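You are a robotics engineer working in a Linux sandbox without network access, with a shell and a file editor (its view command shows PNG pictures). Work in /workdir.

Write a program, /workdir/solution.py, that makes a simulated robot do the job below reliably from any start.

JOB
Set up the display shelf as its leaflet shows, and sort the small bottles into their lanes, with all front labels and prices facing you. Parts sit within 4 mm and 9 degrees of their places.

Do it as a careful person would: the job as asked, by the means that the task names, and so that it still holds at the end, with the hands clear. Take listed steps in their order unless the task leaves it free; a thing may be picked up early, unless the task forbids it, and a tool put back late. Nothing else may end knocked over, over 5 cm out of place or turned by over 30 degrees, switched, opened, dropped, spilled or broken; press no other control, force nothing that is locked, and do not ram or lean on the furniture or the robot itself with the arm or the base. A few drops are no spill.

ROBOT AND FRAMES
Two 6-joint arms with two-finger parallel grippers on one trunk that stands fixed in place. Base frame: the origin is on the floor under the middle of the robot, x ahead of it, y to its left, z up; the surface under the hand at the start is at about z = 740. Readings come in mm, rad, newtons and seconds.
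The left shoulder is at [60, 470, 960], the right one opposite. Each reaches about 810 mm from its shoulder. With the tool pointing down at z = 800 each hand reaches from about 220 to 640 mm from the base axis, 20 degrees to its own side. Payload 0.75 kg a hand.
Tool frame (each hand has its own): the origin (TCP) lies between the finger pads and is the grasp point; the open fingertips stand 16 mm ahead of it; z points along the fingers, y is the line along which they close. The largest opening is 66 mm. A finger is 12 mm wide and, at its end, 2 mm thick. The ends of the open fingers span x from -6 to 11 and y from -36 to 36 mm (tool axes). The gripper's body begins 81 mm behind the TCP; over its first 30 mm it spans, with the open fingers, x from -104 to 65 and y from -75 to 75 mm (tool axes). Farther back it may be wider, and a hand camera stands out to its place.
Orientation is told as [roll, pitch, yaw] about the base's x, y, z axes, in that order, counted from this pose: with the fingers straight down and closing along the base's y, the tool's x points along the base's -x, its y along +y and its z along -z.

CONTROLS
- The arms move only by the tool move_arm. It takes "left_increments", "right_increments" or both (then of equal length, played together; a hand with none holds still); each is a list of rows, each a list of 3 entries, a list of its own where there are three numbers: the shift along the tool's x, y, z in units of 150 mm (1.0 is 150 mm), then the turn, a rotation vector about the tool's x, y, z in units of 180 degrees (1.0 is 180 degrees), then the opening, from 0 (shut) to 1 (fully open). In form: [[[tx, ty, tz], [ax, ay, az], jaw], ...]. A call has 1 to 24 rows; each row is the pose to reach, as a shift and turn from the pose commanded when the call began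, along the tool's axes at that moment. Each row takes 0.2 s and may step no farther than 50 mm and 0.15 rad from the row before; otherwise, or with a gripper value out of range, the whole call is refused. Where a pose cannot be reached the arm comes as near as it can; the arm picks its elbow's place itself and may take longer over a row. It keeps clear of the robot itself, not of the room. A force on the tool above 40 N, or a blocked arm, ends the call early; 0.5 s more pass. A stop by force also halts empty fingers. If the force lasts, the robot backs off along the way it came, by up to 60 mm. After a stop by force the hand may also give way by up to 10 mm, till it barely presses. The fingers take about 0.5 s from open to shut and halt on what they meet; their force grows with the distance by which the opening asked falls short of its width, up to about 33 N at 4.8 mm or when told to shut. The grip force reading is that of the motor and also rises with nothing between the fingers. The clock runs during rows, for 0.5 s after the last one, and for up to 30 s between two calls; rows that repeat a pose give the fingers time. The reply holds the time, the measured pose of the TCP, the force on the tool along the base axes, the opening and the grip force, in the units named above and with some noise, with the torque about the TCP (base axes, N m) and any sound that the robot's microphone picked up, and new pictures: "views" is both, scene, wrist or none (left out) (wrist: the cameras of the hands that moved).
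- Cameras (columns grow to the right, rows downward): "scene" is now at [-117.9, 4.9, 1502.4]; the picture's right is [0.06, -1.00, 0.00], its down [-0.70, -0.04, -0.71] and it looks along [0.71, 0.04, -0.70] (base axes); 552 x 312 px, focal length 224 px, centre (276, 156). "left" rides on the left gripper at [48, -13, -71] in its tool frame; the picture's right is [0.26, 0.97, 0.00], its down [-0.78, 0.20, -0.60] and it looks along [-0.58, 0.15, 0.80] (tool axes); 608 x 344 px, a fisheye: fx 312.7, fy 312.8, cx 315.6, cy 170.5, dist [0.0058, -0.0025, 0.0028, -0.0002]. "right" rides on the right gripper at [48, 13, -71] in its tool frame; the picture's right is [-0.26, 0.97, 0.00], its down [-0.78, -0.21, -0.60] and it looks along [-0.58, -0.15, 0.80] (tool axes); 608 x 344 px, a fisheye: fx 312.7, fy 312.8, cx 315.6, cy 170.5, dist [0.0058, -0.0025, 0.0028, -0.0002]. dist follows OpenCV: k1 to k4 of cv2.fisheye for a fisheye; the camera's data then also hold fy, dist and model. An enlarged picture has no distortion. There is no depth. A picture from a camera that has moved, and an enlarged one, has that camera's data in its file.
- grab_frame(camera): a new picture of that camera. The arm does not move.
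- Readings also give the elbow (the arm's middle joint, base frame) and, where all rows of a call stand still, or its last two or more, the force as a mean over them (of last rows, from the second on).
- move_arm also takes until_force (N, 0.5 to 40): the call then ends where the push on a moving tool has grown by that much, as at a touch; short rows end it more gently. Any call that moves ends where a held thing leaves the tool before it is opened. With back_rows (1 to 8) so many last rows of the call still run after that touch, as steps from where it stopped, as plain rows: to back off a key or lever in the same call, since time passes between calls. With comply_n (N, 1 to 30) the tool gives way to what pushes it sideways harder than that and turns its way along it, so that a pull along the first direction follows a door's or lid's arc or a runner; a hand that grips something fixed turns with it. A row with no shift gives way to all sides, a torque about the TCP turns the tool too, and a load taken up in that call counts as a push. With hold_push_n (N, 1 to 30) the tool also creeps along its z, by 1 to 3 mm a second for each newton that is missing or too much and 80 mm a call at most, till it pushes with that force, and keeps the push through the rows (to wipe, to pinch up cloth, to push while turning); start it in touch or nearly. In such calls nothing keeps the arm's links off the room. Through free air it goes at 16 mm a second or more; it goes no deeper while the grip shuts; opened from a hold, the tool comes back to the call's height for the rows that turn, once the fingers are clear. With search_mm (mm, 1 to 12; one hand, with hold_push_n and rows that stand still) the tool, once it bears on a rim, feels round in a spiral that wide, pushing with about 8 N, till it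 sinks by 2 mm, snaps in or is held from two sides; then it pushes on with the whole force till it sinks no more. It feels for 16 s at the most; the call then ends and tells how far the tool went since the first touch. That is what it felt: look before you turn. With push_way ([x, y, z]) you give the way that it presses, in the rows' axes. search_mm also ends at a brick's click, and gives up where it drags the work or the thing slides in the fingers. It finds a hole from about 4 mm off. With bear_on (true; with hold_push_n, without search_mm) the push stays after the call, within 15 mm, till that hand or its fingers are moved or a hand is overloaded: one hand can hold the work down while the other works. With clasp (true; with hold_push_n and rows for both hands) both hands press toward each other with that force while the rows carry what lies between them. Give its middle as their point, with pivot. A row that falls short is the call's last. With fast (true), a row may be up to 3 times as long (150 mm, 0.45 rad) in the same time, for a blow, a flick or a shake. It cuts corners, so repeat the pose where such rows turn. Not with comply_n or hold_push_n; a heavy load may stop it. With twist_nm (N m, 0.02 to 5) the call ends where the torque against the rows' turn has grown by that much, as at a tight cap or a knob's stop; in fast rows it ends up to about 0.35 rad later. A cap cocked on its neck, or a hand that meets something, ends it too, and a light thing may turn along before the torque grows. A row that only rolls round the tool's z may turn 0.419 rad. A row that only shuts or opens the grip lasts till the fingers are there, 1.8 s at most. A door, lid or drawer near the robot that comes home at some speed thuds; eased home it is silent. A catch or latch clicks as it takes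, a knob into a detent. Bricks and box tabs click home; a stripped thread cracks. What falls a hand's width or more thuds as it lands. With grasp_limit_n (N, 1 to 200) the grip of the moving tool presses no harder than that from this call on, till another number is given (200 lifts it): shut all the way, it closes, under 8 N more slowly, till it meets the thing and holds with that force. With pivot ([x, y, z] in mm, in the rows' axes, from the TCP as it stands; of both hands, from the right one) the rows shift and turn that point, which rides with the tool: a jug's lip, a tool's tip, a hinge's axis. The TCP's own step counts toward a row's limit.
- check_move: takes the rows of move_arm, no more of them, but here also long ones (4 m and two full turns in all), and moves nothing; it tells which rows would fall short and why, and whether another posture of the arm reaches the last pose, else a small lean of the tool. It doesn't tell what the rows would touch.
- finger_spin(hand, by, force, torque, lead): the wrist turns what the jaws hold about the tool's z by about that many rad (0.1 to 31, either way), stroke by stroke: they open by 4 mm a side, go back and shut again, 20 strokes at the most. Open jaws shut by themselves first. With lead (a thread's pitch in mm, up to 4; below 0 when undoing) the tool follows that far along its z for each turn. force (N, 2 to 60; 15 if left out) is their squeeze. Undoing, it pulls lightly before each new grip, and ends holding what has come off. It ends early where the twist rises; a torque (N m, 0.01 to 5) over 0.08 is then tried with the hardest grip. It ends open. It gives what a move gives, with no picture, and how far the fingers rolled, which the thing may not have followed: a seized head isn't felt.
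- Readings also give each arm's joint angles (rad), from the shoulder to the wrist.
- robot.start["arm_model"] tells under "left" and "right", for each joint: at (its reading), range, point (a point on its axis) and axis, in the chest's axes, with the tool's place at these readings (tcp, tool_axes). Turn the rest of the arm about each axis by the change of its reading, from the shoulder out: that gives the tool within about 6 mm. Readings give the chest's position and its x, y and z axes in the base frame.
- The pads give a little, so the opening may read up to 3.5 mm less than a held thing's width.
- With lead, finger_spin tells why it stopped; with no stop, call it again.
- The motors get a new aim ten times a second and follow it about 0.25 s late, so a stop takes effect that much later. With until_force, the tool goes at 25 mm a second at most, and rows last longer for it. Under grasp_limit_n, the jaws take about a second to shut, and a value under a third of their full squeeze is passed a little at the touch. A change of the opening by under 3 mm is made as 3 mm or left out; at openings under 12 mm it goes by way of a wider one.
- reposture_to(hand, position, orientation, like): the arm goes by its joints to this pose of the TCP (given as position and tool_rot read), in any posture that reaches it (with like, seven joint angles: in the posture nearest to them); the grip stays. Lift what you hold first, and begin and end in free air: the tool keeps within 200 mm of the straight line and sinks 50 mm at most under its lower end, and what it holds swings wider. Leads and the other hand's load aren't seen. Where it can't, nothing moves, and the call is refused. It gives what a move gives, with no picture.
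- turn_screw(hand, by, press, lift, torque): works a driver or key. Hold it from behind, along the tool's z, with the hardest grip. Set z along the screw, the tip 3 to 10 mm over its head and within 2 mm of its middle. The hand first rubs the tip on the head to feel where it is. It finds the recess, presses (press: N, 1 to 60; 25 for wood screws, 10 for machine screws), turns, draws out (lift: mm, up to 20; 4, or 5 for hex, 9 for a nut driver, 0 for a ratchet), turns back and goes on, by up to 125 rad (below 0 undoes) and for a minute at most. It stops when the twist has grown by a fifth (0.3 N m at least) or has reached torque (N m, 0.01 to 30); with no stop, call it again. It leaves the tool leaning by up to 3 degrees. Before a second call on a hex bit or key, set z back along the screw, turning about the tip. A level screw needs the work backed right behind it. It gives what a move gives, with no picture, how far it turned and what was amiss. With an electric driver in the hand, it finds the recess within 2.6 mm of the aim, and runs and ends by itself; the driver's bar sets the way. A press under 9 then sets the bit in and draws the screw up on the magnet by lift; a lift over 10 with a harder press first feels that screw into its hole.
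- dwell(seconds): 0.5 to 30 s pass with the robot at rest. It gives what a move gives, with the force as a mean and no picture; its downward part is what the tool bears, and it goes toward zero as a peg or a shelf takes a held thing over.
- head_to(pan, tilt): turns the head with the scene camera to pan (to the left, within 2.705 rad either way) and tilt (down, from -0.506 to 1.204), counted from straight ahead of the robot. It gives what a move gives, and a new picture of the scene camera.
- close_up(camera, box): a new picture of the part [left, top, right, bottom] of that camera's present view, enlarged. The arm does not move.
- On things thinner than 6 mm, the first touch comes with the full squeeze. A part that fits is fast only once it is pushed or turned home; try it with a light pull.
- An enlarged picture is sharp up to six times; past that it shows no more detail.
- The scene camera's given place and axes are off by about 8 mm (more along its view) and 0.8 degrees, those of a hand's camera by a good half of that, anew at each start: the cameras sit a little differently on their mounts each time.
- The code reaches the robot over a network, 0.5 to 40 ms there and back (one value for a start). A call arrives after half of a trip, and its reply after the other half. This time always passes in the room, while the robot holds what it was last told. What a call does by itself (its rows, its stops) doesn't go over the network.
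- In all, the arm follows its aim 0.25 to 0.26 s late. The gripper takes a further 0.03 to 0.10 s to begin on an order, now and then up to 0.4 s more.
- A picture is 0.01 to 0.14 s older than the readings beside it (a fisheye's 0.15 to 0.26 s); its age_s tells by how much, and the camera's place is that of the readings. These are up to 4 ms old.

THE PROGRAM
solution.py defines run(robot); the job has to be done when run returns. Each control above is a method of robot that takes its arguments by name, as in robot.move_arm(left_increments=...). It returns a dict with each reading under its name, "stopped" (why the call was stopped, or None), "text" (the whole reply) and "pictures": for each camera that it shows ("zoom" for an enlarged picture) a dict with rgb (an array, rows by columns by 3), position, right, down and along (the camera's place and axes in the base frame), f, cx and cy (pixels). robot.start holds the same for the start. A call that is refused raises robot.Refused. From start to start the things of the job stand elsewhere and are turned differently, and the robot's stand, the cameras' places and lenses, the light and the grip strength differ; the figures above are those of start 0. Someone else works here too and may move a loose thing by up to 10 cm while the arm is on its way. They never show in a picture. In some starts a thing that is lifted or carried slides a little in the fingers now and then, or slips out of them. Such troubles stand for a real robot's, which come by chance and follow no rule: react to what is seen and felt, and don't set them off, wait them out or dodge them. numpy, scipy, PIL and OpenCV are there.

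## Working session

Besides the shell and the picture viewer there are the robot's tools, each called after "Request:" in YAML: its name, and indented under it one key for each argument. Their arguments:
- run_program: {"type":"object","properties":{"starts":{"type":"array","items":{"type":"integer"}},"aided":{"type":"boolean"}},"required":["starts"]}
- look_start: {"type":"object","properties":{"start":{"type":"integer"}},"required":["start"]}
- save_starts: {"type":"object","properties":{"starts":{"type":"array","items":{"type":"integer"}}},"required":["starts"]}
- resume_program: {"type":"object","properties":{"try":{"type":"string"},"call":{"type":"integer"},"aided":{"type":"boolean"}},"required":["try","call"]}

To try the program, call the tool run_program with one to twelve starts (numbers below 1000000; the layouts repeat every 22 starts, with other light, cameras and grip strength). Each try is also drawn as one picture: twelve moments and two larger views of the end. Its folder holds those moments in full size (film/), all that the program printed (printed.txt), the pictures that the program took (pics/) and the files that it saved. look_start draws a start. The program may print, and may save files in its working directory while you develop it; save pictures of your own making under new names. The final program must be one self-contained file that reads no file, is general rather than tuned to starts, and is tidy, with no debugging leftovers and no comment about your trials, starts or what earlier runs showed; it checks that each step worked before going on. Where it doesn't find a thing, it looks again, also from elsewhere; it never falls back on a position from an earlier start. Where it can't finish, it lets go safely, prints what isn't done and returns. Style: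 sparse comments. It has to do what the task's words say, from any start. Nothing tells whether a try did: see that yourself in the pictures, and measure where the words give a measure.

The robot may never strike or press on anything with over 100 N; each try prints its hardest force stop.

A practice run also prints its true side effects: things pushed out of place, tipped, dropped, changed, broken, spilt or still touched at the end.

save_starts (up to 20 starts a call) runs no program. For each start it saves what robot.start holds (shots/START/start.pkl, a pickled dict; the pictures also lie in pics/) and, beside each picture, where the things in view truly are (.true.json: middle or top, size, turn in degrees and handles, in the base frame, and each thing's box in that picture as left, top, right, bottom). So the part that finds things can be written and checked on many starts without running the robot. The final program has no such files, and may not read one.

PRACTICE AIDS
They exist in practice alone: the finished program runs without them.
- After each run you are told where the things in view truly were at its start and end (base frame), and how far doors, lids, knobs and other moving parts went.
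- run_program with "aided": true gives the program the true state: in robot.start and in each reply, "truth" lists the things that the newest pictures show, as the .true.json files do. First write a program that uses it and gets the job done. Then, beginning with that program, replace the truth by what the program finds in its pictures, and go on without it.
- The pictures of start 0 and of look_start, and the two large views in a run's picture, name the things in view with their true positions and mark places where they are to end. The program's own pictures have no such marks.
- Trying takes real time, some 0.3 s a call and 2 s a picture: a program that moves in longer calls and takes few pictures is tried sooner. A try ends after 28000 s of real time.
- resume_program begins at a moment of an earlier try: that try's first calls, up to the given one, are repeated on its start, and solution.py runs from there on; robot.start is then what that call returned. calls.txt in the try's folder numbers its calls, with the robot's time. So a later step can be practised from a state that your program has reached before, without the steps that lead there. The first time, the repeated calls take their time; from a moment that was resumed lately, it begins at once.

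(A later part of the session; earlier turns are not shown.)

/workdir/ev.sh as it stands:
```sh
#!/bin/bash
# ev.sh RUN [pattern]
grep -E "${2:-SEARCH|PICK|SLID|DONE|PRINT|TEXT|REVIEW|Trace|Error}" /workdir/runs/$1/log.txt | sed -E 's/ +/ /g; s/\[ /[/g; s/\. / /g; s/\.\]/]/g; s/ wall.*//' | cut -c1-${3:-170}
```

```bash
cd /workdir; cat src/c_vision.py src/c_wide.py src/d_kin.py
```

```text
# ---------------------------------------------------------------- fitting models to pictures

def log_colour(rgb):
    return np.log(rgb + np.float32(14))


class Shot:
    """An enlarged picture, and the frame of the camera that took it."""

    def __init__(self, picture, camera):
        self.rgb = np.asarray(picture["rgb"], np.float32)
        self.f, self.centre = picture["f"], np.array([picture["cx"], picture["cy"]]) - 0.5
        self.size = np.array(self.rgb.shape[1::-1])
        self.camera, self.smooth = camera, cv2.GaussianBlur(self.rgb, (0, 0), 0.7)

    def pixels(self, points):
        return points[..., :2] / np.maximum(points[..., 2:], 1.0) * self.f + self.centre

    def inside(self, pixels, margin=3):
        return ((pixels > margin) & (pixels < self.size - 1 - margin)).all(-1)

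    def colours(self, pixels, image=None):
        image, flat = self.rgb if image is None else image, np.float32(pixels).reshape(1, -1, 2)
        found = [cv2.remap(image, flat[:, first:first + 30000], None, cv2.INTER_LINEAR, borderMode=cv2.BORDER_REPLICATE)
                 for first in range(0, flat.shape[1], 30000)]
        return np.hstack(found).reshape(*pixels.shape[:-1], 3)

    def cast(self, pixels, bodies):
        """What the models show at these pixels: depth, colour (nan if unknown) and the body's index."""
        eye = self.camera.T
        rays = np.c_[(pixels - self.centre) / self.f, np.ones(len(pixels))]
        depth = (TABLE_Z - 3 - eye[2, 3]) / np.minimum(rays @ eye[2, :3], -0.01)
        on_table = (np.abs(apply(eye, rays * depth[:, None])[:, :2] - (470, 60)) < (310, 540)).all(1)
        colour = np.where(on_table[:, None], np.array(WOOD, float), np.nan)
        owner = np.full(len(pixels), -1)
        u, v = pixels.T
        for index, (shape, T) in enumerate(bodies):
            seen = inv(eye) @ T
            boxes = apply(seen, shape.boxes)
            flat = self.pixels(boxes)
            low, high = flat.min(1), flat.max(1)
            near = boxes[..., 2].min(1) < 1
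            low[near], high[near] = -1e5, 1e5
            shown = np.flatnonzero((boxes[..., 2].max(1) > 1) & (high > 0).all(1) & (low < self.size).all(1))
            origin = inv(seen)[:3, 3]
            for k in shown:
                at = np.flatnonzero((u > low[k, 0]) & (u < high[k, 0]) & (v > low[k, 1]) & (v < high[k, 1]))
                if not len(at):
                    continue
                normals, offsets, paint = shape.solids[k]
                slope = rays[at] @ (seen[:3, :3] @ normals.T) + 1e-12
                reach = (offsets - normals @ origin) / slope
                entries = np.where(slope < 0, reach, -1e9)
                entry = entries.max(1)
                hit = (entry < np.where(slope > 0, reach, 1e9).min(1)) & (entry > 12) & (entry < depth[at])
                at = at[hit]
                depth[at], owner[at] = entry[hit], index
                colour[at] = np.nan if paint is None else paint
                if shape.patches:
                    colour[at] = shape.printed(origin + rays[at] @ seen[:3, :3] * depth[at, None], paint)
                rise = (normals @ T[2, :3])[entries[hit].argmax(1)]
                colour[at] *= (0.64 + np.maximum(0.36 * rise, 0.2 * rise))[:, None]
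        return depth, colour, owner

    def surface(self, bodies):
        """Points of the first body, in its own axes, that show clear of its outline, and their log colours."""
        shape, T = bodies[0]
        seen = inv(self.camera.T) @ T
        box = self.pixels(apply(seen, shape.corners)).clip(0, self.size - 1)
        step, scale = np.ptp(box, axis=0).max() / 120 + 0.01, self.f / norm(seen[:3, 3])
        grid = np.stack(np.meshgrid(*(np.arange(a, b + step, step) for a, b in zip(box.min(0), box.max(0)))), -1)
        depth, _, owner = (a.reshape(*grid.shape[:2], -1) for a in self.cast(grid.reshape(-1, 2), bodies))
        shown = distance_transform_edt(np.pad(owner[..., 0] == 0, 1))[1:-1, 1:-1] * step > 2 * scale
        points = apply(inv(seen), np.dstack([(grid - self.centre) / self.f * depth, depth]))
        colours = self.colours(grid, cv2.GaussianBlur(self.rgb, (0, 0), max(0.6 * scale, 0.5)))
        return points[shown], log_colour(colours[shown])


class Outline:
    """Points on the visible edges of some bodies, with the change of colour expected across each."""

    def __init__(self, shot, targets, bodies, gap=5.0, most=900):
        self.shot, self.bodies, parts = shot, bodies, []
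        self.shades = np.unique(np.float32([-1, 1]) * min(shape.shading for shape, _ in targets))[:, None, None]
        for index, (shape, T) in enumerate(targets):
            seen = inv(shot.camera.T) @ T
            ends, faces = apply(seen, shape.edges[:, :2]), shape.edges[:, 2:] @ seen[:3, :3].T
            facing = (faces * ends.mean(1, keepdims=True)).sum(2) < 0
            ends = ends[((facing[:, 0] != facing[:, 1]) | (shape.creases & facing[:, 0])) & (ends[..., 2].max(1) > 15)]
            length = np.minimum(norm(np.diff(shot.pixels(ends), axis=1)[:, 0], axis=1), 900)
            count = np.where(length > 2 * gap, 2 * (length / 2 / gap) ** 0.7, length / gap)
            count = np.diff(np.floor(np.r_[0, np.cumsum(count)])).astype(int)
            edge = np.repeat(np.arange(len(ends)), count)
            share = (np.arange(len(edge)) - (np.cumsum(count) - count)[edge] + 0.7) / (count[edge] + 0.4)
            along = ends[edge, 1] - ends[edge, 0]
            parts.append(np.c_[ends[edge, 0] + along * share[:, None], unit(along), np.full(len(edge), index)])
        rows = np.vstack(parts)
        rows = rows[(rows[:, 2] > 15) & shot.inside(shot.pixels(rows[:, :3]))]
        rows = rows[np.random.default_rng(0).permutation(len(rows))[:3 * most]]
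        self.points, self.target = rows[:, :3], rows[:, 6].astype(int)
        self.pixels = shot.pixels(self.points)
        self.normals = unit(shot.pixels(self.points + rows[:, 3:6]) - self.pixels) @ [[0, 1], [-1, 0]]
        self.change, nearest = self.expected(0.8, slice(None))
        depth = self.points[:, 2]
        keep = np.flatnonzero((norm(self.change, axis=1) > 0.22) & (nearest > depth - 5 - 6 * depth / shot.f))[:most]
        for field in ("points", "target", "pixels", "normals", "change"):
            setattr(self, field, getattr(self, field)[keep])

    def expected(self, width, some):
        pixels, sides = np.tile(self.pixels[some], (2, 1)), np.vstack([self.normals[some], -self.normals[some]])
        depth, colour, _ = self.shot.cast(pixels + sides * width, self.bodies)
        unknown = np.isnan(colour[:, 0])
        if unknown.any():
            colour[unknown] = self.shot.colours((pixels + sides * (width + 8))[unknown], self.shot.smooth)
        tone = log_colour(colour).reshape(2, -1, 3)
        return (tone[0] - tone[1]) * ~unknown.reshape(2, -1, 1).all(0), depth.reshape(2, -1).min(0)

    def motion(self, twists):
        """The points' shifts in the camera's axes for each direction of the state."""
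        own = twists[self.target]
        return own[:, :3] + np.cross(own[:, 3:], self.points[:, :, None], axis=1)

    def across(self, motion):
        """The same, as pixels across the edges."""
        rays = self.points[:, :2] / self.points[:, 2:]
        flat = (motion[:, :2] - rays[:, :, None] * motion[:, 2:]) * (self.shot.f / self.points[:, 2, None, None])
        return (flat * self.normals[:, :, None]).sum(1)

    def search(self, motion):
        """Coarse-to-fine random search of the prior; gives some good, distinct states."""
        rng, some = np.random.default_rng(1), slice(0, 260)
        across = self.across(motion)
        power = across.T @ across / len(across)
        width = np.clip(np.sqrt(np.trace(power)) / 2.5, 1.5, 20)
        states = rng.normal(size=(2500 if width > 3 else 600, len(power))) * 1.2
        states[0] = 0
        tone = log_colour(self.shot.rgb)
        points, motion = self.points[some].astype(np.float32), motion[some].astype(np.float32)
        while True:
            image = cv2.GaussianBlur(tone, (0, 0), width * 0.5)
            change = self.expected(width, some)[0] if width > 1.5 else self.change[some]
            gauge = (change / (norm(change, axis=1, keepdims=True) ** 2 + 0.1)).astype(np.float32)
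            side = self.normals[some] * width
            scatter = np.linalg.cholesky(inv(2 * np.eye(len(power)) + power / (0.6 * width) ** 2))
            for scale in (1.0, 0.6, 0.6):
                shifts = (states.astype(np.float32) @ motion.reshape(-1, len(power)).T).reshape(len(states), -1, 3)
                pixels = self.shot.pixels(points + shifts)
                step = self.shot.colours(pixels + side, image) - self.shot.colours(pixels - side, image)
                match = np.tanh(2 * np.einsum("knc,nc->kn", step, gauge)).sum(1)
                score = match / max((norm(change, axis=1) > 0.2).sum(), 30) - 0.003 * (states ** 2).sum(1)
                best = distinct(states[np.argsort(-score)[:200]], power, 0.5 * width, 24)
                parents = best[(len(best) * rng.random(500) ** 2).astype(int)]
                states = np.vstack([best, parents + scale * rng.normal(size=parents.shape) @ scatter.T])
            if width <= 1.5:
                return distinct(best, power, 1.5, 4)
            width = max(width / 2, 1.5)

    def measure(self, pixels, reach):
        """The offset across each edge, from these pixels to the picture's edge, and how clear that is."""
        steps = np.arange(-reach - 2, reach + 2.01, 0.5)
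        strip = self.shot.colours(pixels[:, None] + self.normals[:, None] * steps[:, None], self.shot.smooth)
        changes = self.change + self.shades
        lines = (strip * (unit(changes) / (strip.mean(1) + 14))[:, :, None]).sum(3)
        slope = (lines[..., 4:] - lines[..., :-4]).max(0)
        left, mid, right = slope[:, :-2], slope[:, 1:-1], slope[:, 2:]
        clarity = np.clip((mid - 0.025) / (0.22 * norm(changes, axis=2).min(0).clip(0.22, 1.5)[:, None]), 0, None)
        merit = np.where((mid >= left) & (mid > right), clarity / (1 + clarity), 0)
        merit *= np.exp(-0.5 * (steps[3:-3] / reach) ** 2)
        at = np.arange(len(pixels)), merit.argmax(1)
        fine = 0.25 * (right[at] - left[at]) / np.maximum(2 * mid[at] - left[at] - right[at], 1e-6)
        weight = np.minimum(clarity[at], 1) * (merit[at] > 0.15) * self.shot.inside(pixels)
        return steps[3:-3][at[1]] + np.clip(fine, -0.25, 0.25), weight

    def refine(self, motion, state, prior, slack, reaches):
        """Robust least squares from a state; gives it, its information and each point's agreement."""
        across = self.across(motion)
        noise = np.hypot(0.35, slack[self.target] * self.shot.f / self.points[:, 2])
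        worth = np.minimum(40 / np.bincount(self.target)[self.target], 0.35) / noise ** 2
        for reach in reaches:
            offset, weight = self.measure(self.shot.pixels(self.points + motion @ state), reach)
            aim = offset + across @ state
            for tolerance in (reach, reach / 2, reach / 4):
                agree = weight / (1 + ((aim - across @ state) / np.maximum(tolerance, 2 * noise)) ** 2) ** 2
                weighted = across.T * agree * worth
                information = np.eye(len(state)) + weighted @ across
                state = np.linalg.solve(information, weighted @ aim + prior)
        return state, information, weight * np.exp(-0.5 * ((aim - across @ state) / (0.6 + 1.5 * noise)) ** 2)


def distinct(states, power, gap, most):
    spots = states @ np.linalg.cholesky(power + 1e-9 * np.eye(len(power)))
    free, chosen = np.ones(len(states), bool), []
    while free.any() and len(chosen) < most:
        chosen.append(free.argmax())
        free &= norm(spots - spots[chosen[-1]], axis=1) > gap
    return states[chosen]


def fit(shot, things, bodies, least):
    """Fits things to a picture and, if that share of their edges agrees, takes it into the estimate.

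    bodies() lists all that may show. Gives the share that agrees, less a toll for a surprising fit,
    or None if too little is in view.
    """
    belief, camera = shot.camera.belief, shot.camera
    scale = np.array([1, 1, 1, 200, 200, 200])[:, None]
    rows = np.array([adjoint(inv(camera.T)) @ (thing.jacobian() - camera.jacobian()) for thing in things])
    basis = belief.basis(np.vstack(rows * scale))
    twists, slack = rows @ basis, np.array([thing.shape.slack for thing in things])
    before = [frame.local for frame in belief.frames]
    total, share = np.zeros(basis.shape[1]), None
    for lap in range(3):
        outline = Outline(shot, [(thing.shape, thing.T) for thing in things], bodies())
        if len(outline.points) < 14 or not len(total):
            share = None
            break
        motion = outline.motion(twists)
        starts = [0 * total] + ([] if lap else list(outline.search(motion)))
        tries = [outline.refine(motion, start, -total, slack, (3, 2) if lap else (4, 2.5)) for start in starts]
        step, information, agree = max(tries, key=lambda t: t[2].mean() - 0.003 * ((t[0] + total) ** 2).sum())
        belief.shift(basis @ step)
        total, share = total + step, agree.mean()
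        if lap and np.abs(outline.across(motion) @ step).mean() < 0.5:
            break
    if share is not None and share >= least:
        belief.cov -= basis @ (np.eye(len(total)) - inv(information)) @ basis.T
    else:
        for frame, local in zip(belief.frames, before):
            frame.local = local
    return share and share - np.clip(0.003 * (total @ total - len(total)), 0, 0.15)


def unshaded(values, points, level=0.0):
    """Values at points of a surface, less their mean and their smooth trend; level keeps some of the mean."""
    trends = np.c_[np.ones(len(points)), (points - points.mean(0)) / 20]
    return values - values @ trends @ inv(trends.T @ trends + len(points) * np.diag([level, 0.1, 0.1, 0.1])) @ trends.T


def colour_misfit(shape, points, tone):
    low = points[:, 2] < 118
    if low.sum() < 30:
        return 0.3
    misses = tone[low] - log_colour(shape.printed(points[low], shape.lofts[0][1]))
    misses += (unshaded(misses.mean(1), points[low], 0.03) - misses.mean(1))[:, None]
    return np.log1p((misses ** 2).mean(1) / 0.1).mean()


def label_odds(shape, points, tone, turns):
    """How likely each further turn of a round bottle is, by the lettering round it."""
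    band = (points[:, 2] > shape.patches[0][2] + 2.5) & (points[:, 2] < shape.patches[0][3] - 3)
    points, cells = points[band], len(np.unique(points[band] // 5, axis=0))
    if cells < 15:
        return np.ones(len(turns))
    seen = unshaded(tone[band].mean(1), points)
    wanted = [log_colour(shape.printed(apply(about("z", -turn), points), BLACK)).mean(1) for turn in turns]
    wanted = unshaded(np.array(wanted), points)
    gain = np.clip(wanted @ seen / ((wanted ** 2).sum(1) + 1e-9), 0.6, 1.4)
    misfits = ((seen - gain[:, None] * wanted) ** 2).mean(1) + 0.002
    return (misfits.min() / misfits) ** (cells / 6)


# ---------------------------------------------------------------- finding things anywhere on the table

def likeness(rgb, colour, leeway=1.0):
    wanted = log_colour(np.asarray(colour, np.float32))
    miss = log_colour(rgb) - wanted
    tint = miss.std(-1) / (0.045 + 0.3 * wanted.std(-1))
    return np.exp(-0.5 * (tint ** 2 + (miss.mean(-1) / 0.4) ** 2) / leeway ** 2)


def balanced(rgb):
    """The picture as it would be with the table in its usual colour."""
    sample, gain = rgb[::4, ::4].reshape(-1, 3), np.ones(3)
    for leeway in (0.6, 0.5, 0.4, 0.4, 0.4):
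        gain = WOOD / np.average(sample + 1, axis=0, weights=likeness(sample * gain, WOOD, leeway) + 1e-9)
    return (rgb * gain.clip(0.55, 1.8)).astype(np.float32)


def detect(shot, shape, rests, most):
    """Places on the table where the picture has the edges of a shape in one of its resting poses, best first."""
    eye, stress = shot.camera.T, np.float32(np.eye(3) - 0.2)
    ray = eye[:3, :3] @ np.r_[(shot.size / 2 - shot.centre) / shot.f, 1]
    middle = (eye[:3, 3] + ray * (TABLE_Z - eye[2, 3]) / min(ray[2], -0.3)).clip((350, -250, 0), (520, 370, 0))
    grid = np.mgrid[160:860:5, -650:800:5, 0:1].reshape(3, -1).T
    grid = grid[shot.inside(shot.pixels(apply(inv(eye), grid + (0, 0, TABLE_Z))))]
    width = 3 * shot.f / norm(eye[:3, 3] - middle - (0, 0, TABLE_Z))
    tone, found = cv2.GaussianBlur(log_colour(shot.rgb) @ stress, (0, 0), width / 2), []
    for rest in rests:
        body = [(shape, pose(*middle) @ rest)]
        outline = Outline(shot, body, body, gap=2.0, most=200)
        if len(outline.points) < 14 or not len(grid):
            continue
        change, places = np.float32(outline.expected(width, slice(None))[0] @ stress), grid
        change /= norm(change, axis=1, keepdims=True) + 0.1
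        for count, kept in ((14, 6000), (45, 500), (200, 100)):
            pixels = shot.pixels(outline.points[:count, None] + (places - middle) @ eye[:3, :3]).astype(np.float32)
            side = np.float32(outline.normals[:count, None] * width)
            step = shot.colours(pixels + side, tone) - shot.colours(pixels - side, tone)
            scores = ((step @ change[:count, :, None])[..., 0] / np.sqrt(step ** 2 @ np.ones(3, np.float32) + 0.02)).mean(0)
            order = np.argsort(-scores)[:kept]
            places = places[order]
        found += [(score, pose(*place) @ rest) for score, place in zip(scores[order], places)]
    chosen = []
    for score, T in sorted(found, key=lambda entry: -entry[0]):
        if len(chosen) < most and all(norm(T[:2, 3] - other[:2, 3]) > 25 for _, other in chosen):
            chosen.append((score, T))
    return chosen


# ---------------------------------------------------------------- arms

UPPER_ARM, FOREARM, TOOL, ELBOW_CRANK = 305.9, 300.0, 199.7, 0.1958
FULL_OPENING = 66.0


def swung(heading, pitch):
    """A stack of rotations: about y by the pitch, then about z by the heading."""
    a, b, c, d = np.cos(heading), np.sin(heading), np.cos(pitch), np.sin(pitch)
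    return np.array([[a * c, -b, a * d], [b * c, a, b * d], [-d, 0 * d, c]]).transpose(2, 0, 1)


class Chain:
    """One arm, from its shoulder: base turn, shoulder, elbow and a spherical wrist."""

    def __init__(self, model):
        self.sense = model["axis"][0][2]
        self.low, self.high = np.delete(model["range"], 2, axis=0).T + [[0.01], [-0.01]]
        self.low[2], self.low[4] = ELBOW_CRANK + 0.28, 0.15

    def forward(self, q):
        """The poses of the upper arm, the forearm and the tool, and each joint's screw."""
        upper = about("z", self.sense * q[0]) @ about("y", q[1] + ELBOW_CRANK)
        fore = upper @ pose(z=UPPER_ARM) @ about("y", q[2] - ELBOW_CRANK)
        wrist = fore @ pose(z=FOREARM) @ about("z", self.sense * q[3])
        tool = wrist @ about("y", q[4]) @ about("z", self.sense * q[5]) @ pose(z=TOOL)
        points = np.array([T[:3, 3] for T in (upper, upper, fore, wrist, wrist, wrist)])
        axes = np.array([(0, 0, self.sense), upper[:3, 1], upper[:3, 1],
                         self.sense * fore[:3, 2], wrist[:3, 1], self.sense * tool[:3, 2]])
        return upper, fore, tool, np.c_[np.cross(points, axes), axes]

    def inverse(self, tools):
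        """Joint angles for a stack of poses, with the elbow up and the wrist bent down."""
        x, y, z = (tools[:, :3, 3] - TOOL * tools[:, :3, 2]).T
        out, heading = np.hypot(x, y), np.arctan2(y, x)
        bend = np.arccos(np.clip((out ** 2 + z ** 2 - UPPER_ARM ** 2 - FOREARM ** 2) / (2 * UPPER_ARM * FOREARM), -1, 1))
        upper = np.arctan2(out, z) - np.arctan2(FOREARM * np.sin(bend), UPPER_ARM + FOREARM * np.cos(bend))
        M = swung(heading, upper + bend).transpose(0, 2, 1) @ tools[:, :3, :3]
        return np.c_[self.sense * heading, upper - ELBOW_CRANK, bend + ELBOW_CRANK,
                     self.sense * np.arctan2(M[:, 1, 2], M[:, 0, 2]), np.arccos(np.clip(M[:, 2, 2], -1, 1)),
                     self.sense * np.arctan2(M[:, 2, 1], -M[:, 2, 0])]


class JointErrors(Frame):
    """What each joint's true angle has over its reading: a zero error, and a give under the load."""

    def nudge(self, step):
        self.local = self.local + step.reshape(2, 6)


class Hand(Frame):
    """A gripper's true pose: the read joints, their errors, and a small rest that changes as it moves."""
    REST = spread(0.5, 0.5, 0.5, 0.14, 0.14, 0.14)

    def __init__(self, belief, chain, shoulder):
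        self.chain, self.q, self.load, self.signs = chain, np.zeros(6), np.zeros(6), np.ones(6)
        self.base = Frame(belief, shoulder, spread(5, 5, 3, 0.3, 0.3, 0.1))
        self.errors = JointErrors(belief, np.zeros((2, 6)), DEG * np.array([0.7, 0.7, 0.7, 2.2, 2.2, 2.2] + 6 * [0.15]))
        super().__init__(belief, np.eye(4), self.REST)

    @property
    def offsets(self):
        return self.errors.local[0] * self.signs + self.errors.local[1] * self.load

    @property
    def T(self):
        return self.base.T @ self.chain.forward(self.q + self.offsets)[2] @ self.local

    def jacobian(self):
        J = super().jacobian() + self.base.jacobian()
        screws = adjoint(self.base.T) @ self.chain.forward(self.q + self.offsets)[3].T
        J[:, self.errors.span] = np.c_[screws * self.signs, screws * self.load]
        return J

    def follow(self, q, load):
        kept = np.exp(-0.02 - 2 * np.abs(q - self.q).max())
        self.q, self.load, self.local = q, load, between(np.eye(4), self.local, [kept])[0]
        self.belief.cov[self.span] *= kept
        self.belief.cov[:, self.span] *= kept
        self.loosen(self.REST * np.sqrt(1 - kept ** 2))


def camera_pose(picture):
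    axes = np.array([picture["right"], picture["down"], picture["along"]]).T
    return pose(*picture["position"], turn=Rotation.from_matrix(axes).as_rotvec())


class Arm:
    """Moves a hand's true pose along straight lines, making up for the soft joints' sag and friction."""
    # For each joint, the command less the reading: a bias, by the way it last turned, and for a N m of load.
    LAG = np.array([[0, -14, -5, 0, -1, 0], [3, 12, 8, 3, 4, 3], [-7, -7, -7, -30, -55, -55]]).T / 1000
    LAG_SPREAD = np.array([6 * [5], 6 * [3], [4, 4, 4, 20, 35, 35]]).T / 1000

    def __init__(self, robot, side, belief):
        start, model = robot.start, robot.start["arm_model"][side]
        self.robot, self.side, self.chain = robot, side, Chain(model)
        self.shoulder = pose(*np.add(model["point"][1], np.round(start["chest position"])))
        self.hand = Hand(belief, self.chain, self.shoulder)
        self.held, self.width, self.opening = None, np.inf, FULL_OPENING
        self.read(start)
        self.command = self.reading
        self.camera = Frame(belief, inv(self.reading) @ camera_pose(start["pictures"][side]),
                            spread(3, 3, 6, 0.35, 0.35, 0.35), self.hand, name=side)
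        self.rest = pose(250, np.sign(self.shoulder[1, 3]) * 540, 1080) @ DOWN
        self.lag, self.lag_cov = self.LAG.copy(), np.array([np.diag(sigma ** 2) for sigma in self.LAG_SPREAD])
        self.way = np.zeros(6)

    def read(self, reply):
        turn = Rotation.from_euler("xyz", reply[self.side + "_tool_rot"]).as_rotvec()
        self.reading = pose(*reply[self.side + "_position"], turn=turn) @ DOWN
        if abs(reply[self.side + "_grip_width"] - self.width) > 0.05:
            self.width = reply[self.side + "_grip_width"]
            self.hand.shape = finger_shape(self.width)
        q = self.chain.inverse((inv(self.shoulder) @ self.reading)[None])[0]
        self.hand.follow(q, self.load(q))
        self.hand.signs[4] = np.copysign(1, reply[self.side + "_joint angles"][5])

    def load(self, q):
        """The held thing's torque on each joint, in N m."""
        if self.held is None:
            return np.zeros(6)
        _, _, tool, screws = self.chain.forward(q)
        weight = np.array([0, 0, -0.00981 * self.held.kind.mass])
        return screws @ np.r_[weight, np.cross(apply(tool @ self.held.local, (0, 0, 0.42 * self.held.shape.high[2])), weight)]

    def bodies(self):
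        upper, fore, _, _ = self.chain.forward(self.hand.q)
        return [(PALM, self.hand.T), (LINK, self.shoulder @ upper), (LINK, self.shoulder @ fore)]

    def solve(self, poses):
        """The joint readings for these true poses, and the least room that they leave to a joint's limit."""
        q = self.chain.inverse(inv(self.hand.base.T) @ poses @ inv(self.hand.local)) - self.hand.offsets
        return q, (np.minimum(q - self.chain.low, self.chain.high - q) * (1, 1, 0.4, 1, 1, 1)).min(1)

    def call(self, name, **arguments):
        try:
            reply = getattr(self.robot, name)(**arguments)
        except self.robot.Refused as refusal:
            raise Trouble(f"the {self.side} arm refused a move: {refusal}") from None
        self.read(reply)
        if reply["stopped"] or "out of reach" in reply["text"]:
            self.command = self.holding(self.hand.q)
            if name == "move_arm":
                self.anchor()
            raise Trouble(f"the {self.side} arm stopped: {reply['stopped'] or 'out of reach'}")

    def send(self, commands):
        rows, last = [], self.command
        for command in commands:
            distance, angle = apart(last, command)
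            count = int(max(distance / 48, angle / 0.145)) + 1
            rows, last = rows + list(between(last, command, np.arange(1, count + 1) / count)), command
        for first in range(0, len(rows), 24):
            steps = inv(self.command) @ rows[first:first + 24]
            increments = [[(step[:3, 3] / 150).tolist(), (turn_of(step) / np.pi).tolist(), self.opening / FULL_OPENING]
                          for step in steps]
            self.call("move_arm", **{self.side + "_increments": increments})
            self.command = rows[first:first + 24][-1]

    def go(self, goal, pace=1.0, free=True):
        """One eased straight move. A move in free air also teaches how far each joint trails its command."""
        start, before = self.hand.T, self.hand.q
        distance, angle = apart(start, goal)
        span = max(distance / 38 / pace, angle / 0.125 / pace, np.abs(self.solve(goal[None])[0] - before).max() / 0.14)
        if span > 19 and distance + 130 * angle > 30:
            self.go(between(start, goal, [0.5])[0], pace, free)
            return self.go(goal, pace, free)
        count = int(np.ceil(span + 3 if span > 3 else 2 * np.sqrt(3 * span))) + 1
        speeds = np.minimum(np.minimum(np.arange(count) + 0.7, np.arange(count)[::-1] + 0.1), 3)
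        path, room = self.solve(between(start, goal, np.cumsum(speeds) / speeds.sum()))
        if room[-1] < -0.046:
            raise Trouble(f"the {self.side} arm cannot reach its aim")
        commands = []
        for q, step in zip(path, np.diff(path, axis=0, prepend=[before])):
            self.way = np.clip(self.way + step / 0.001, -1, 1)
            commands.append(self.holding(q))
        self.send(commands)
        if free:
            self.learn(np.clip(path[-1], self.chain.low, self.chain.high) - self.hand.q, np.abs(path[-1] - before).max())

    def holding(self, q):
        """The command under which the joints come to rest at these readings."""
        aim = q + self.lag[:, 0] + self.lag[:, 1] * self.way + self.lag[:, 2] * self.load(q)
        return self.shoulder @ self.chain.forward(np.clip(aim, self.chain.low, self.chain.high))[2]

    def learn(self, miss, travel):
        self.lag_cov += np.diag([0.0012 ** 2 + 0.003 ** 2 * min(travel, 1), 0.0003 ** 2, 0.0003 ** 2])
        row = np.c_[np.ones(6), self.way, self.load(self.hand.q)]
        cross = np.einsum("jab,jb->ja", self.lag_cov, row)
        gain = cross / ((cross * row).sum(1, keepdims=True) + 0.003 ** 2)
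        self.lag += gain * np.clip(miss, -0.02, 0.02)[:, None]
        self.lag = self.lag.clip(self.LAG - 3 * self.LAG_SPREAD, self.LAG + 3 * self.LAG_SPREAD)
        self.lag_cov -= gain[:, :, None] * cross[:, None]

    def grip(self, opening):
        self.opening = float(opening)
        self.send([self.command])

    def anchor(self):
        """Commands the present pose outright, so that the increments count from a known pose again."""
        aim = self.holding(self.hand.q)
        self.call("reposture_to", hand=self.side, position=aim[:3, 3].tolist(),
                  orientation=Rotation.from_matrix((aim @ DOWN)[:3, :3]).as_euler("xyz").tolist(),
                  like=np.insert(self.hand.q, 2, 0).tolist())
        self.command = aim
```

```bash
cd /workdir; cat dev/ed.py; cat dev/debug.py; cat sum.sh; cat src/[a-y]_*.py | awk 'length>120' | wc -l
```

```text
import sys
def sub(f,*pairs):
    s=open('/workdir/'+f).read()
    for a,b in zip(pairs[::2],pairs[1::2]):
        assert s.count(a)==1,(f,s.count(a),a); s=s.replace(a,b)
    open('/workdir/'+f,'w').write(s)
def cut(f,a,b,new):
    s=open('/workdir/'+f).read(); i=s.index(a); j=s.index(b,i+1) if b else len(s)
    open('/workdir/'+f,'w').write(s[:i]+new+s[j:])


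# ================================================================ dev only
import pickle, traceback, os, sys
np.set_printoptions(suppress=True, precision=1, linewidth=200)
_LOG = open('log.txt', 'w', buffering=1); _S = dict(n=0, t=0., truth=[], shots=0, site=None, t0=time.time())
os.makedirs('snap', exist_ok=True)
def dbg(*a): print('[%d %.0f]' % (_S['n'], _S['t']), *a, file=_LOG)
def six(T): return np.r_[T[:3, 3], turn_of(T) / DEG]
class Spy:
    def __init__(s, r): s.r, s.start, s.Refused = r, r.start, r.Refused
    def __getattr__(s, name):
        def call(**k):
            _S['n'] += 1
            r = getattr(s.r, name)(**k); _S['t'] = r.get('time', _S['t']); _S['last'] = r
            if r.get('truth'): _S['truth'] = r['truth']
            if r.get('stopped') or any(w in r['text'] for w in ('reach', 'sound', 'thud', 'heard')): dbg('TEXT', r['stopped'], [l for l in r['text'].split('\n') if not l.startswith(('left_', 'right_', 'chest', 'head', 'time'))])
            return r
        return call
def true_err(part):
    c = apply(part.T, (0, 0, part.shape.high[2] / 2)); w = part.name.split()
    ts = [t for t in _S['truth'] if w[0] in t['name'] and ('ticket' in t['name']) == ('ticket' in part.name)]
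    if not ts: return ''
    t = min(ts, key=lambda t: norm(c - t['centre']))
    if norm(c - t['centre']) > 25: return ''
    return 'est-true %s yaw %.0f tilt %.0f/%s' % (c - t['centre'], (yaw_of(part.T) / DEG - t['yaw'] - 90 + 180) % 360 - 180, lean_of(part.T) / DEG, t.get('tilt'))
def _wrap(cls, name, after=None, before=None):
    f = getattr(cls, name)
    def g(*a, **k):
        c = before(*a, **k) if before else None
        r = f(*a, **k)
        if after: after(c, r, *a, **k)
        return r
    setattr(cls, name, g)
def _snap(shot):
    s = _S['site']
    if s is None or not hasattr(shot, 'id'): return
    fr = list(s.fixtures.values()) + s.parts
    pickle.dump(dict(f=shot.f, centre=shot.centre, cam=shot.camera.T, name=shot.camera.name, things=[(t.name, t.T) for t in fr], truth=_S['truth'], q={a.side: (a.hand.q, a.way, a.camera.local, a.shoulder) for a in s.arms},
        arms=[(a.side, a.hand.T, a.width, [T for _, T in a.bodies()], fr.index(a.held) if a.held in fr else None) for a in s.arms]), open('snap/%d.pkl' % shot.id, 'wb'))
def _shot(c, shot, site, *a, **k):
    _S['site'] = site; shot.id = _S['n'] if shot.size[0] < 700 else 10000 + _S['n']
    cv2.imwrite('snap/%d.png' % shot.id, shot.rgb[..., ::-1].astype(np.uint8)); _snap(shot)
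_wrap(Site, 'close_up', _shot); _wrap(Site, 'overview', _shot)
_fit = fit
def fit(shot, things, bodies, least, keep=True):
    A = inv(shot.camera.T) @ things[0].T; C = shot.camera.T; t = time.process_time()
    r = _fit(shot, things, bodies, least)
    d = six(inv(A) @ inv(shot.camera.T) @ things[0].T) if len(things) == 1 else six(inv(C) @ shot.camera.T)
    if keep:
        dbg('   fit', shot.camera.name, things[0].name if len(things) == 1 else '%d things' % len(things), r and round(r, 2), *(['FAIL'] if r is None or r < least else [d]), true_err(things[0]) if isinstance(things[0], Part) else '', '%.1fs' % (time.process_time() - t))
        _snap(shot)
    return r
def _go(c, r, arm, goal, pace=1., free=True, **k):
    dbg('      go', arm.side, goal[:3, 3].round(), 'err', arm.hand.T[:3, 3] - goal[:3, 3], turn_of(arm.hand.T @ inv(goal)) / DEG, 'w', arm.width, '' if free else 'F%s' % _S['last'].get(arm.side + '_force'))
_wrap(Arm, 'go', _go)
_wrap(Arm, 'grip', lambda c, r, arm, o, *a, **k: dbg('   grip', arm.side, o, arm.width, _S['last'].get(arm.side + '_finger_force'), 'shift', six(inv(c) @ arm.hand.T)), lambda arm, *a, **k: arm.hand.T)
_wrap(Handler, 'pick', None, lambda job, arm, part, grasp: dbg('PICK', arm.side, part.name, six(part.T).round(), 'tool z', (part.T @ grasp)[:3, 2].round(2).tolist(), 'x', (part.T @ grasp)[:3, 0].round(2).tolist(), 'at', grasp[:3, 3].round(), 'room %.2f' % arm.solve((part.T @ grasp)[None])[1][0]))
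_wrap(Handler, 'carry', None, lambda job, arm, seat: dbg('CARRY', arm.side, arm.held.name, six(seat.T).round()))
_wrap(Handler, 'put', None, lambda job, arm, seat: dbg('  put'))
_wrap(Handler, 'look_at_held', lambda L, r, job, arm: (apart(L, arm.held.local)[0] > 4 or apart(L, arm.held.local)[1] > .05) and dbg('SLID', six(inv(L) @ arm.held.local)), lambda job, arm: arm.held.local)
_wrap(Handler, 'release', lambda p, r, job, arm, seat: dbg('DONE', p.name, six(inv(seat.T) @ p.T), true_err(p), 'wall %.0f cpu %.0f' % (time.time() - _S['t0'], time.process_time())),
      lambda job, arm, seat: dbg('   release', foot_error(arm.held, seat).ravel(), six(inv(seat.T) @ arm.held.T)[3:]) or arm.held)
_wrap(Job, 'plan', lambda t, h, job, part, *a: dbg('  plan', part.name, h and round(h.cost, 1), '%.1fs' % (time.process_time() - t)), lambda *a: time.process_time())
_wrap(Site, 'read_label', lambda y, r, s, shot, p: dbg('   label %.0f doubt %.0f' % ((yaw_of(p.T) - y) / DEG, p.doubt / DEG)), lambda s, shot, p: yaw_of(p.T))
_wrap(Site, 'search', lambda c, r, s, v: dbg('SEARCH', v.id, r, len(s.fixtures), {k.name for k in STOCK if s.lacks(k)}, s.order))
def _rev(c, r, job):
    dbg('REVIEW', ' '.join('%s' % (s.part and '%.1f/%.0f' % min((apart(s.part.T @ pose(z=s.part.shape.high[2] / 2), e.T @ pose(z=s.part.shape.high[2] / 2))[0].round(1), apart(s.part.T, e.T)[1] / DEG) for e in both_ways(s.kind, [s.seat]))) for s in job.steps), 'shelf', six(job.site.fixtures['shelf'].T))
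_wrap(Job, 'review', _rev)
_print = print
def print(*a, **k):
    if 'file' not in k: dbg('PRINT', *a)
    if 'file' in k or not str(a[0]).startswith('Trouble'): _print(*(str(x)[:2000 if k else 150] for x in a), **k)
_run = run
def run(robot):
    try: _run(Spy(robot))
    except Exception: dbg(traceback.format_exc()); _print(traceback.format_exc()[-400:])
#!/bin/bash
cd /workdir; date; rm -rf runs/$1*/pics; for r in runs/$1*; do b=$(basename $r); echo "== $b picks $(grep -c PICK $r/log.txt) puts $(grep -c ' put' $r/log.txt)"; ./ev.sh $b "SEARCH|SLID|PRINT (Tr|St|No)|TEXT|REVIEW|Trace|Error" 200 | sed 's/ shelf \[.*//'; done
20
```

```bash
cd /workdir; diff -r src /tmp/src018 && echo same; grep -n '.\{121,\}' src/*.py
```

```text
same
src/a_geom.py:213:        self.planes = np.stack([np.resize(np.c_[normals, offsets], (most, 4)) for normals, offsets, _ in self.solids], 1)
src/a_geom.py:215:        self.creases = ((self.edges[:, 2] * self.edges[:, 3]).sum(1) < 0.6) | (np.arange(len(self.edges)) >= sum(painted))
src/b_models.py:29:    lofts = [block(-34.6, 173.3, -167.4, 167.4, 1.1, DECK, SLATE), block(168.1, 171.6, -154.1, 154.1, DECK, 51.1, SLATE)]
src/b_models.py:80:    root = [waist, rect(-27, 32, y + 6, y + 26, -44), rect(-29, 34, y + 7, y + 30, -54), rect(-22, 28, y + 7, y + 30, -76)]
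src/b_models.py:129:            costs.append((offset / 70) ** 2 + (tilt / 55) ** 2 + (lean / 8) ** 2 + abs(lean) / 8 + (max(depths) - depth) / 6)
src/b_models.py:140:    return Kind(name, shape, np.array(grasps), np.array(grasps), np.array(costs), thickness, 0.22, False, np.array(cap), origin)
src/b_products.py:5:        [turned(TEAL, (0, 16.1, 25.4, 0, 3.5), (5, 18.3, 28, 0, 3.5), (50, 18.7, 29.2, 0, 3.5), (93, 18.9, 28.8, 0, 3.5),
src/b_products.py:7:         turned(CREAM, (134.6, 12.2, 12.2, 8.8, 2), (145, 12, 12, 8.8, 2), (153, 8.3, 8.9, 7.6, 2), (168, 4, 4.6, -8, 2))],
src/b_products.py:13:                (112.8, 17, 26.8, 0, 3.7), (122.9, 18.5, 28.5, 0, 3.7), (136, 18.1, 28, 0, 3.7), (143, 17.3, 20, 0, 2.6),
src/b_products.py:32:        [(-52, 23, 82.5, 108, (105, 125, 65))], [(29, 52, 47, 108, (125, 122, 115)), (128, 151, 47, 108, (125, 122, 115))])]
src/c_wide.py:40:            scores = ((step @ change[:count, :, None])[..., 0] / np.sqrt(step ** 2 @ np.ones(3, np.float32) + 0.02)).mean(0)
src/d_kin.py:38:        bend = np.arccos(np.clip((out ** 2 + z ** 2 - UPPER_ARM ** 2 - FOREARM ** 2) / (2 * UPPER_ARM * FOREARM), -1, 1))
src/d_kin.py:126:        return screws @ np.r_[weight, np.cross(apply(tool @ self.held.local, (0, 0, 0.42 * self.held.shape.high[2])), weight)]
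src/d_kin.py:181:            self.learn(np.clip(path[-1], self.chain.low, self.chain.high) - self.hand.q, np.abs(path[-1] - before).max())
src/e_plan.py:163:    costs = np.array([[reach_costs(arm, leeway, *place) for arm in arms] for place in places]) + np.r_[kind.costs / 2, 0]
src/f_site.py:42:        self.camera = Frame(self.belief, camera_pose(self.lenses["scene"]), spread(6, 6, 10, 0.6, 0.6, 0.6), name="scene")
src/f_site.py:65:        seats += [Seat(self.fixtures.get(name), pose(*at, STAND_FLOOR), SLOT_APPROACH, SLOT_PLAY) for at in STANDS[name][3]]
src/f_site.py:243:        places = [(kind, *place) for kind in BOTTLES if self.lacks(kind) for place in detect(view, kind.shape, rests, 5)]
src/f_site.py:282:                outcomes.append((share - 0.5 * colour_misfit(kind.shape, *self.surface(shot, part)), self.belief.save()))
src/g_job.py:434:    print("The display is set up." if job.steps and not undone else "Not done: " + (", ".join(undone) or "the whole job"))
```

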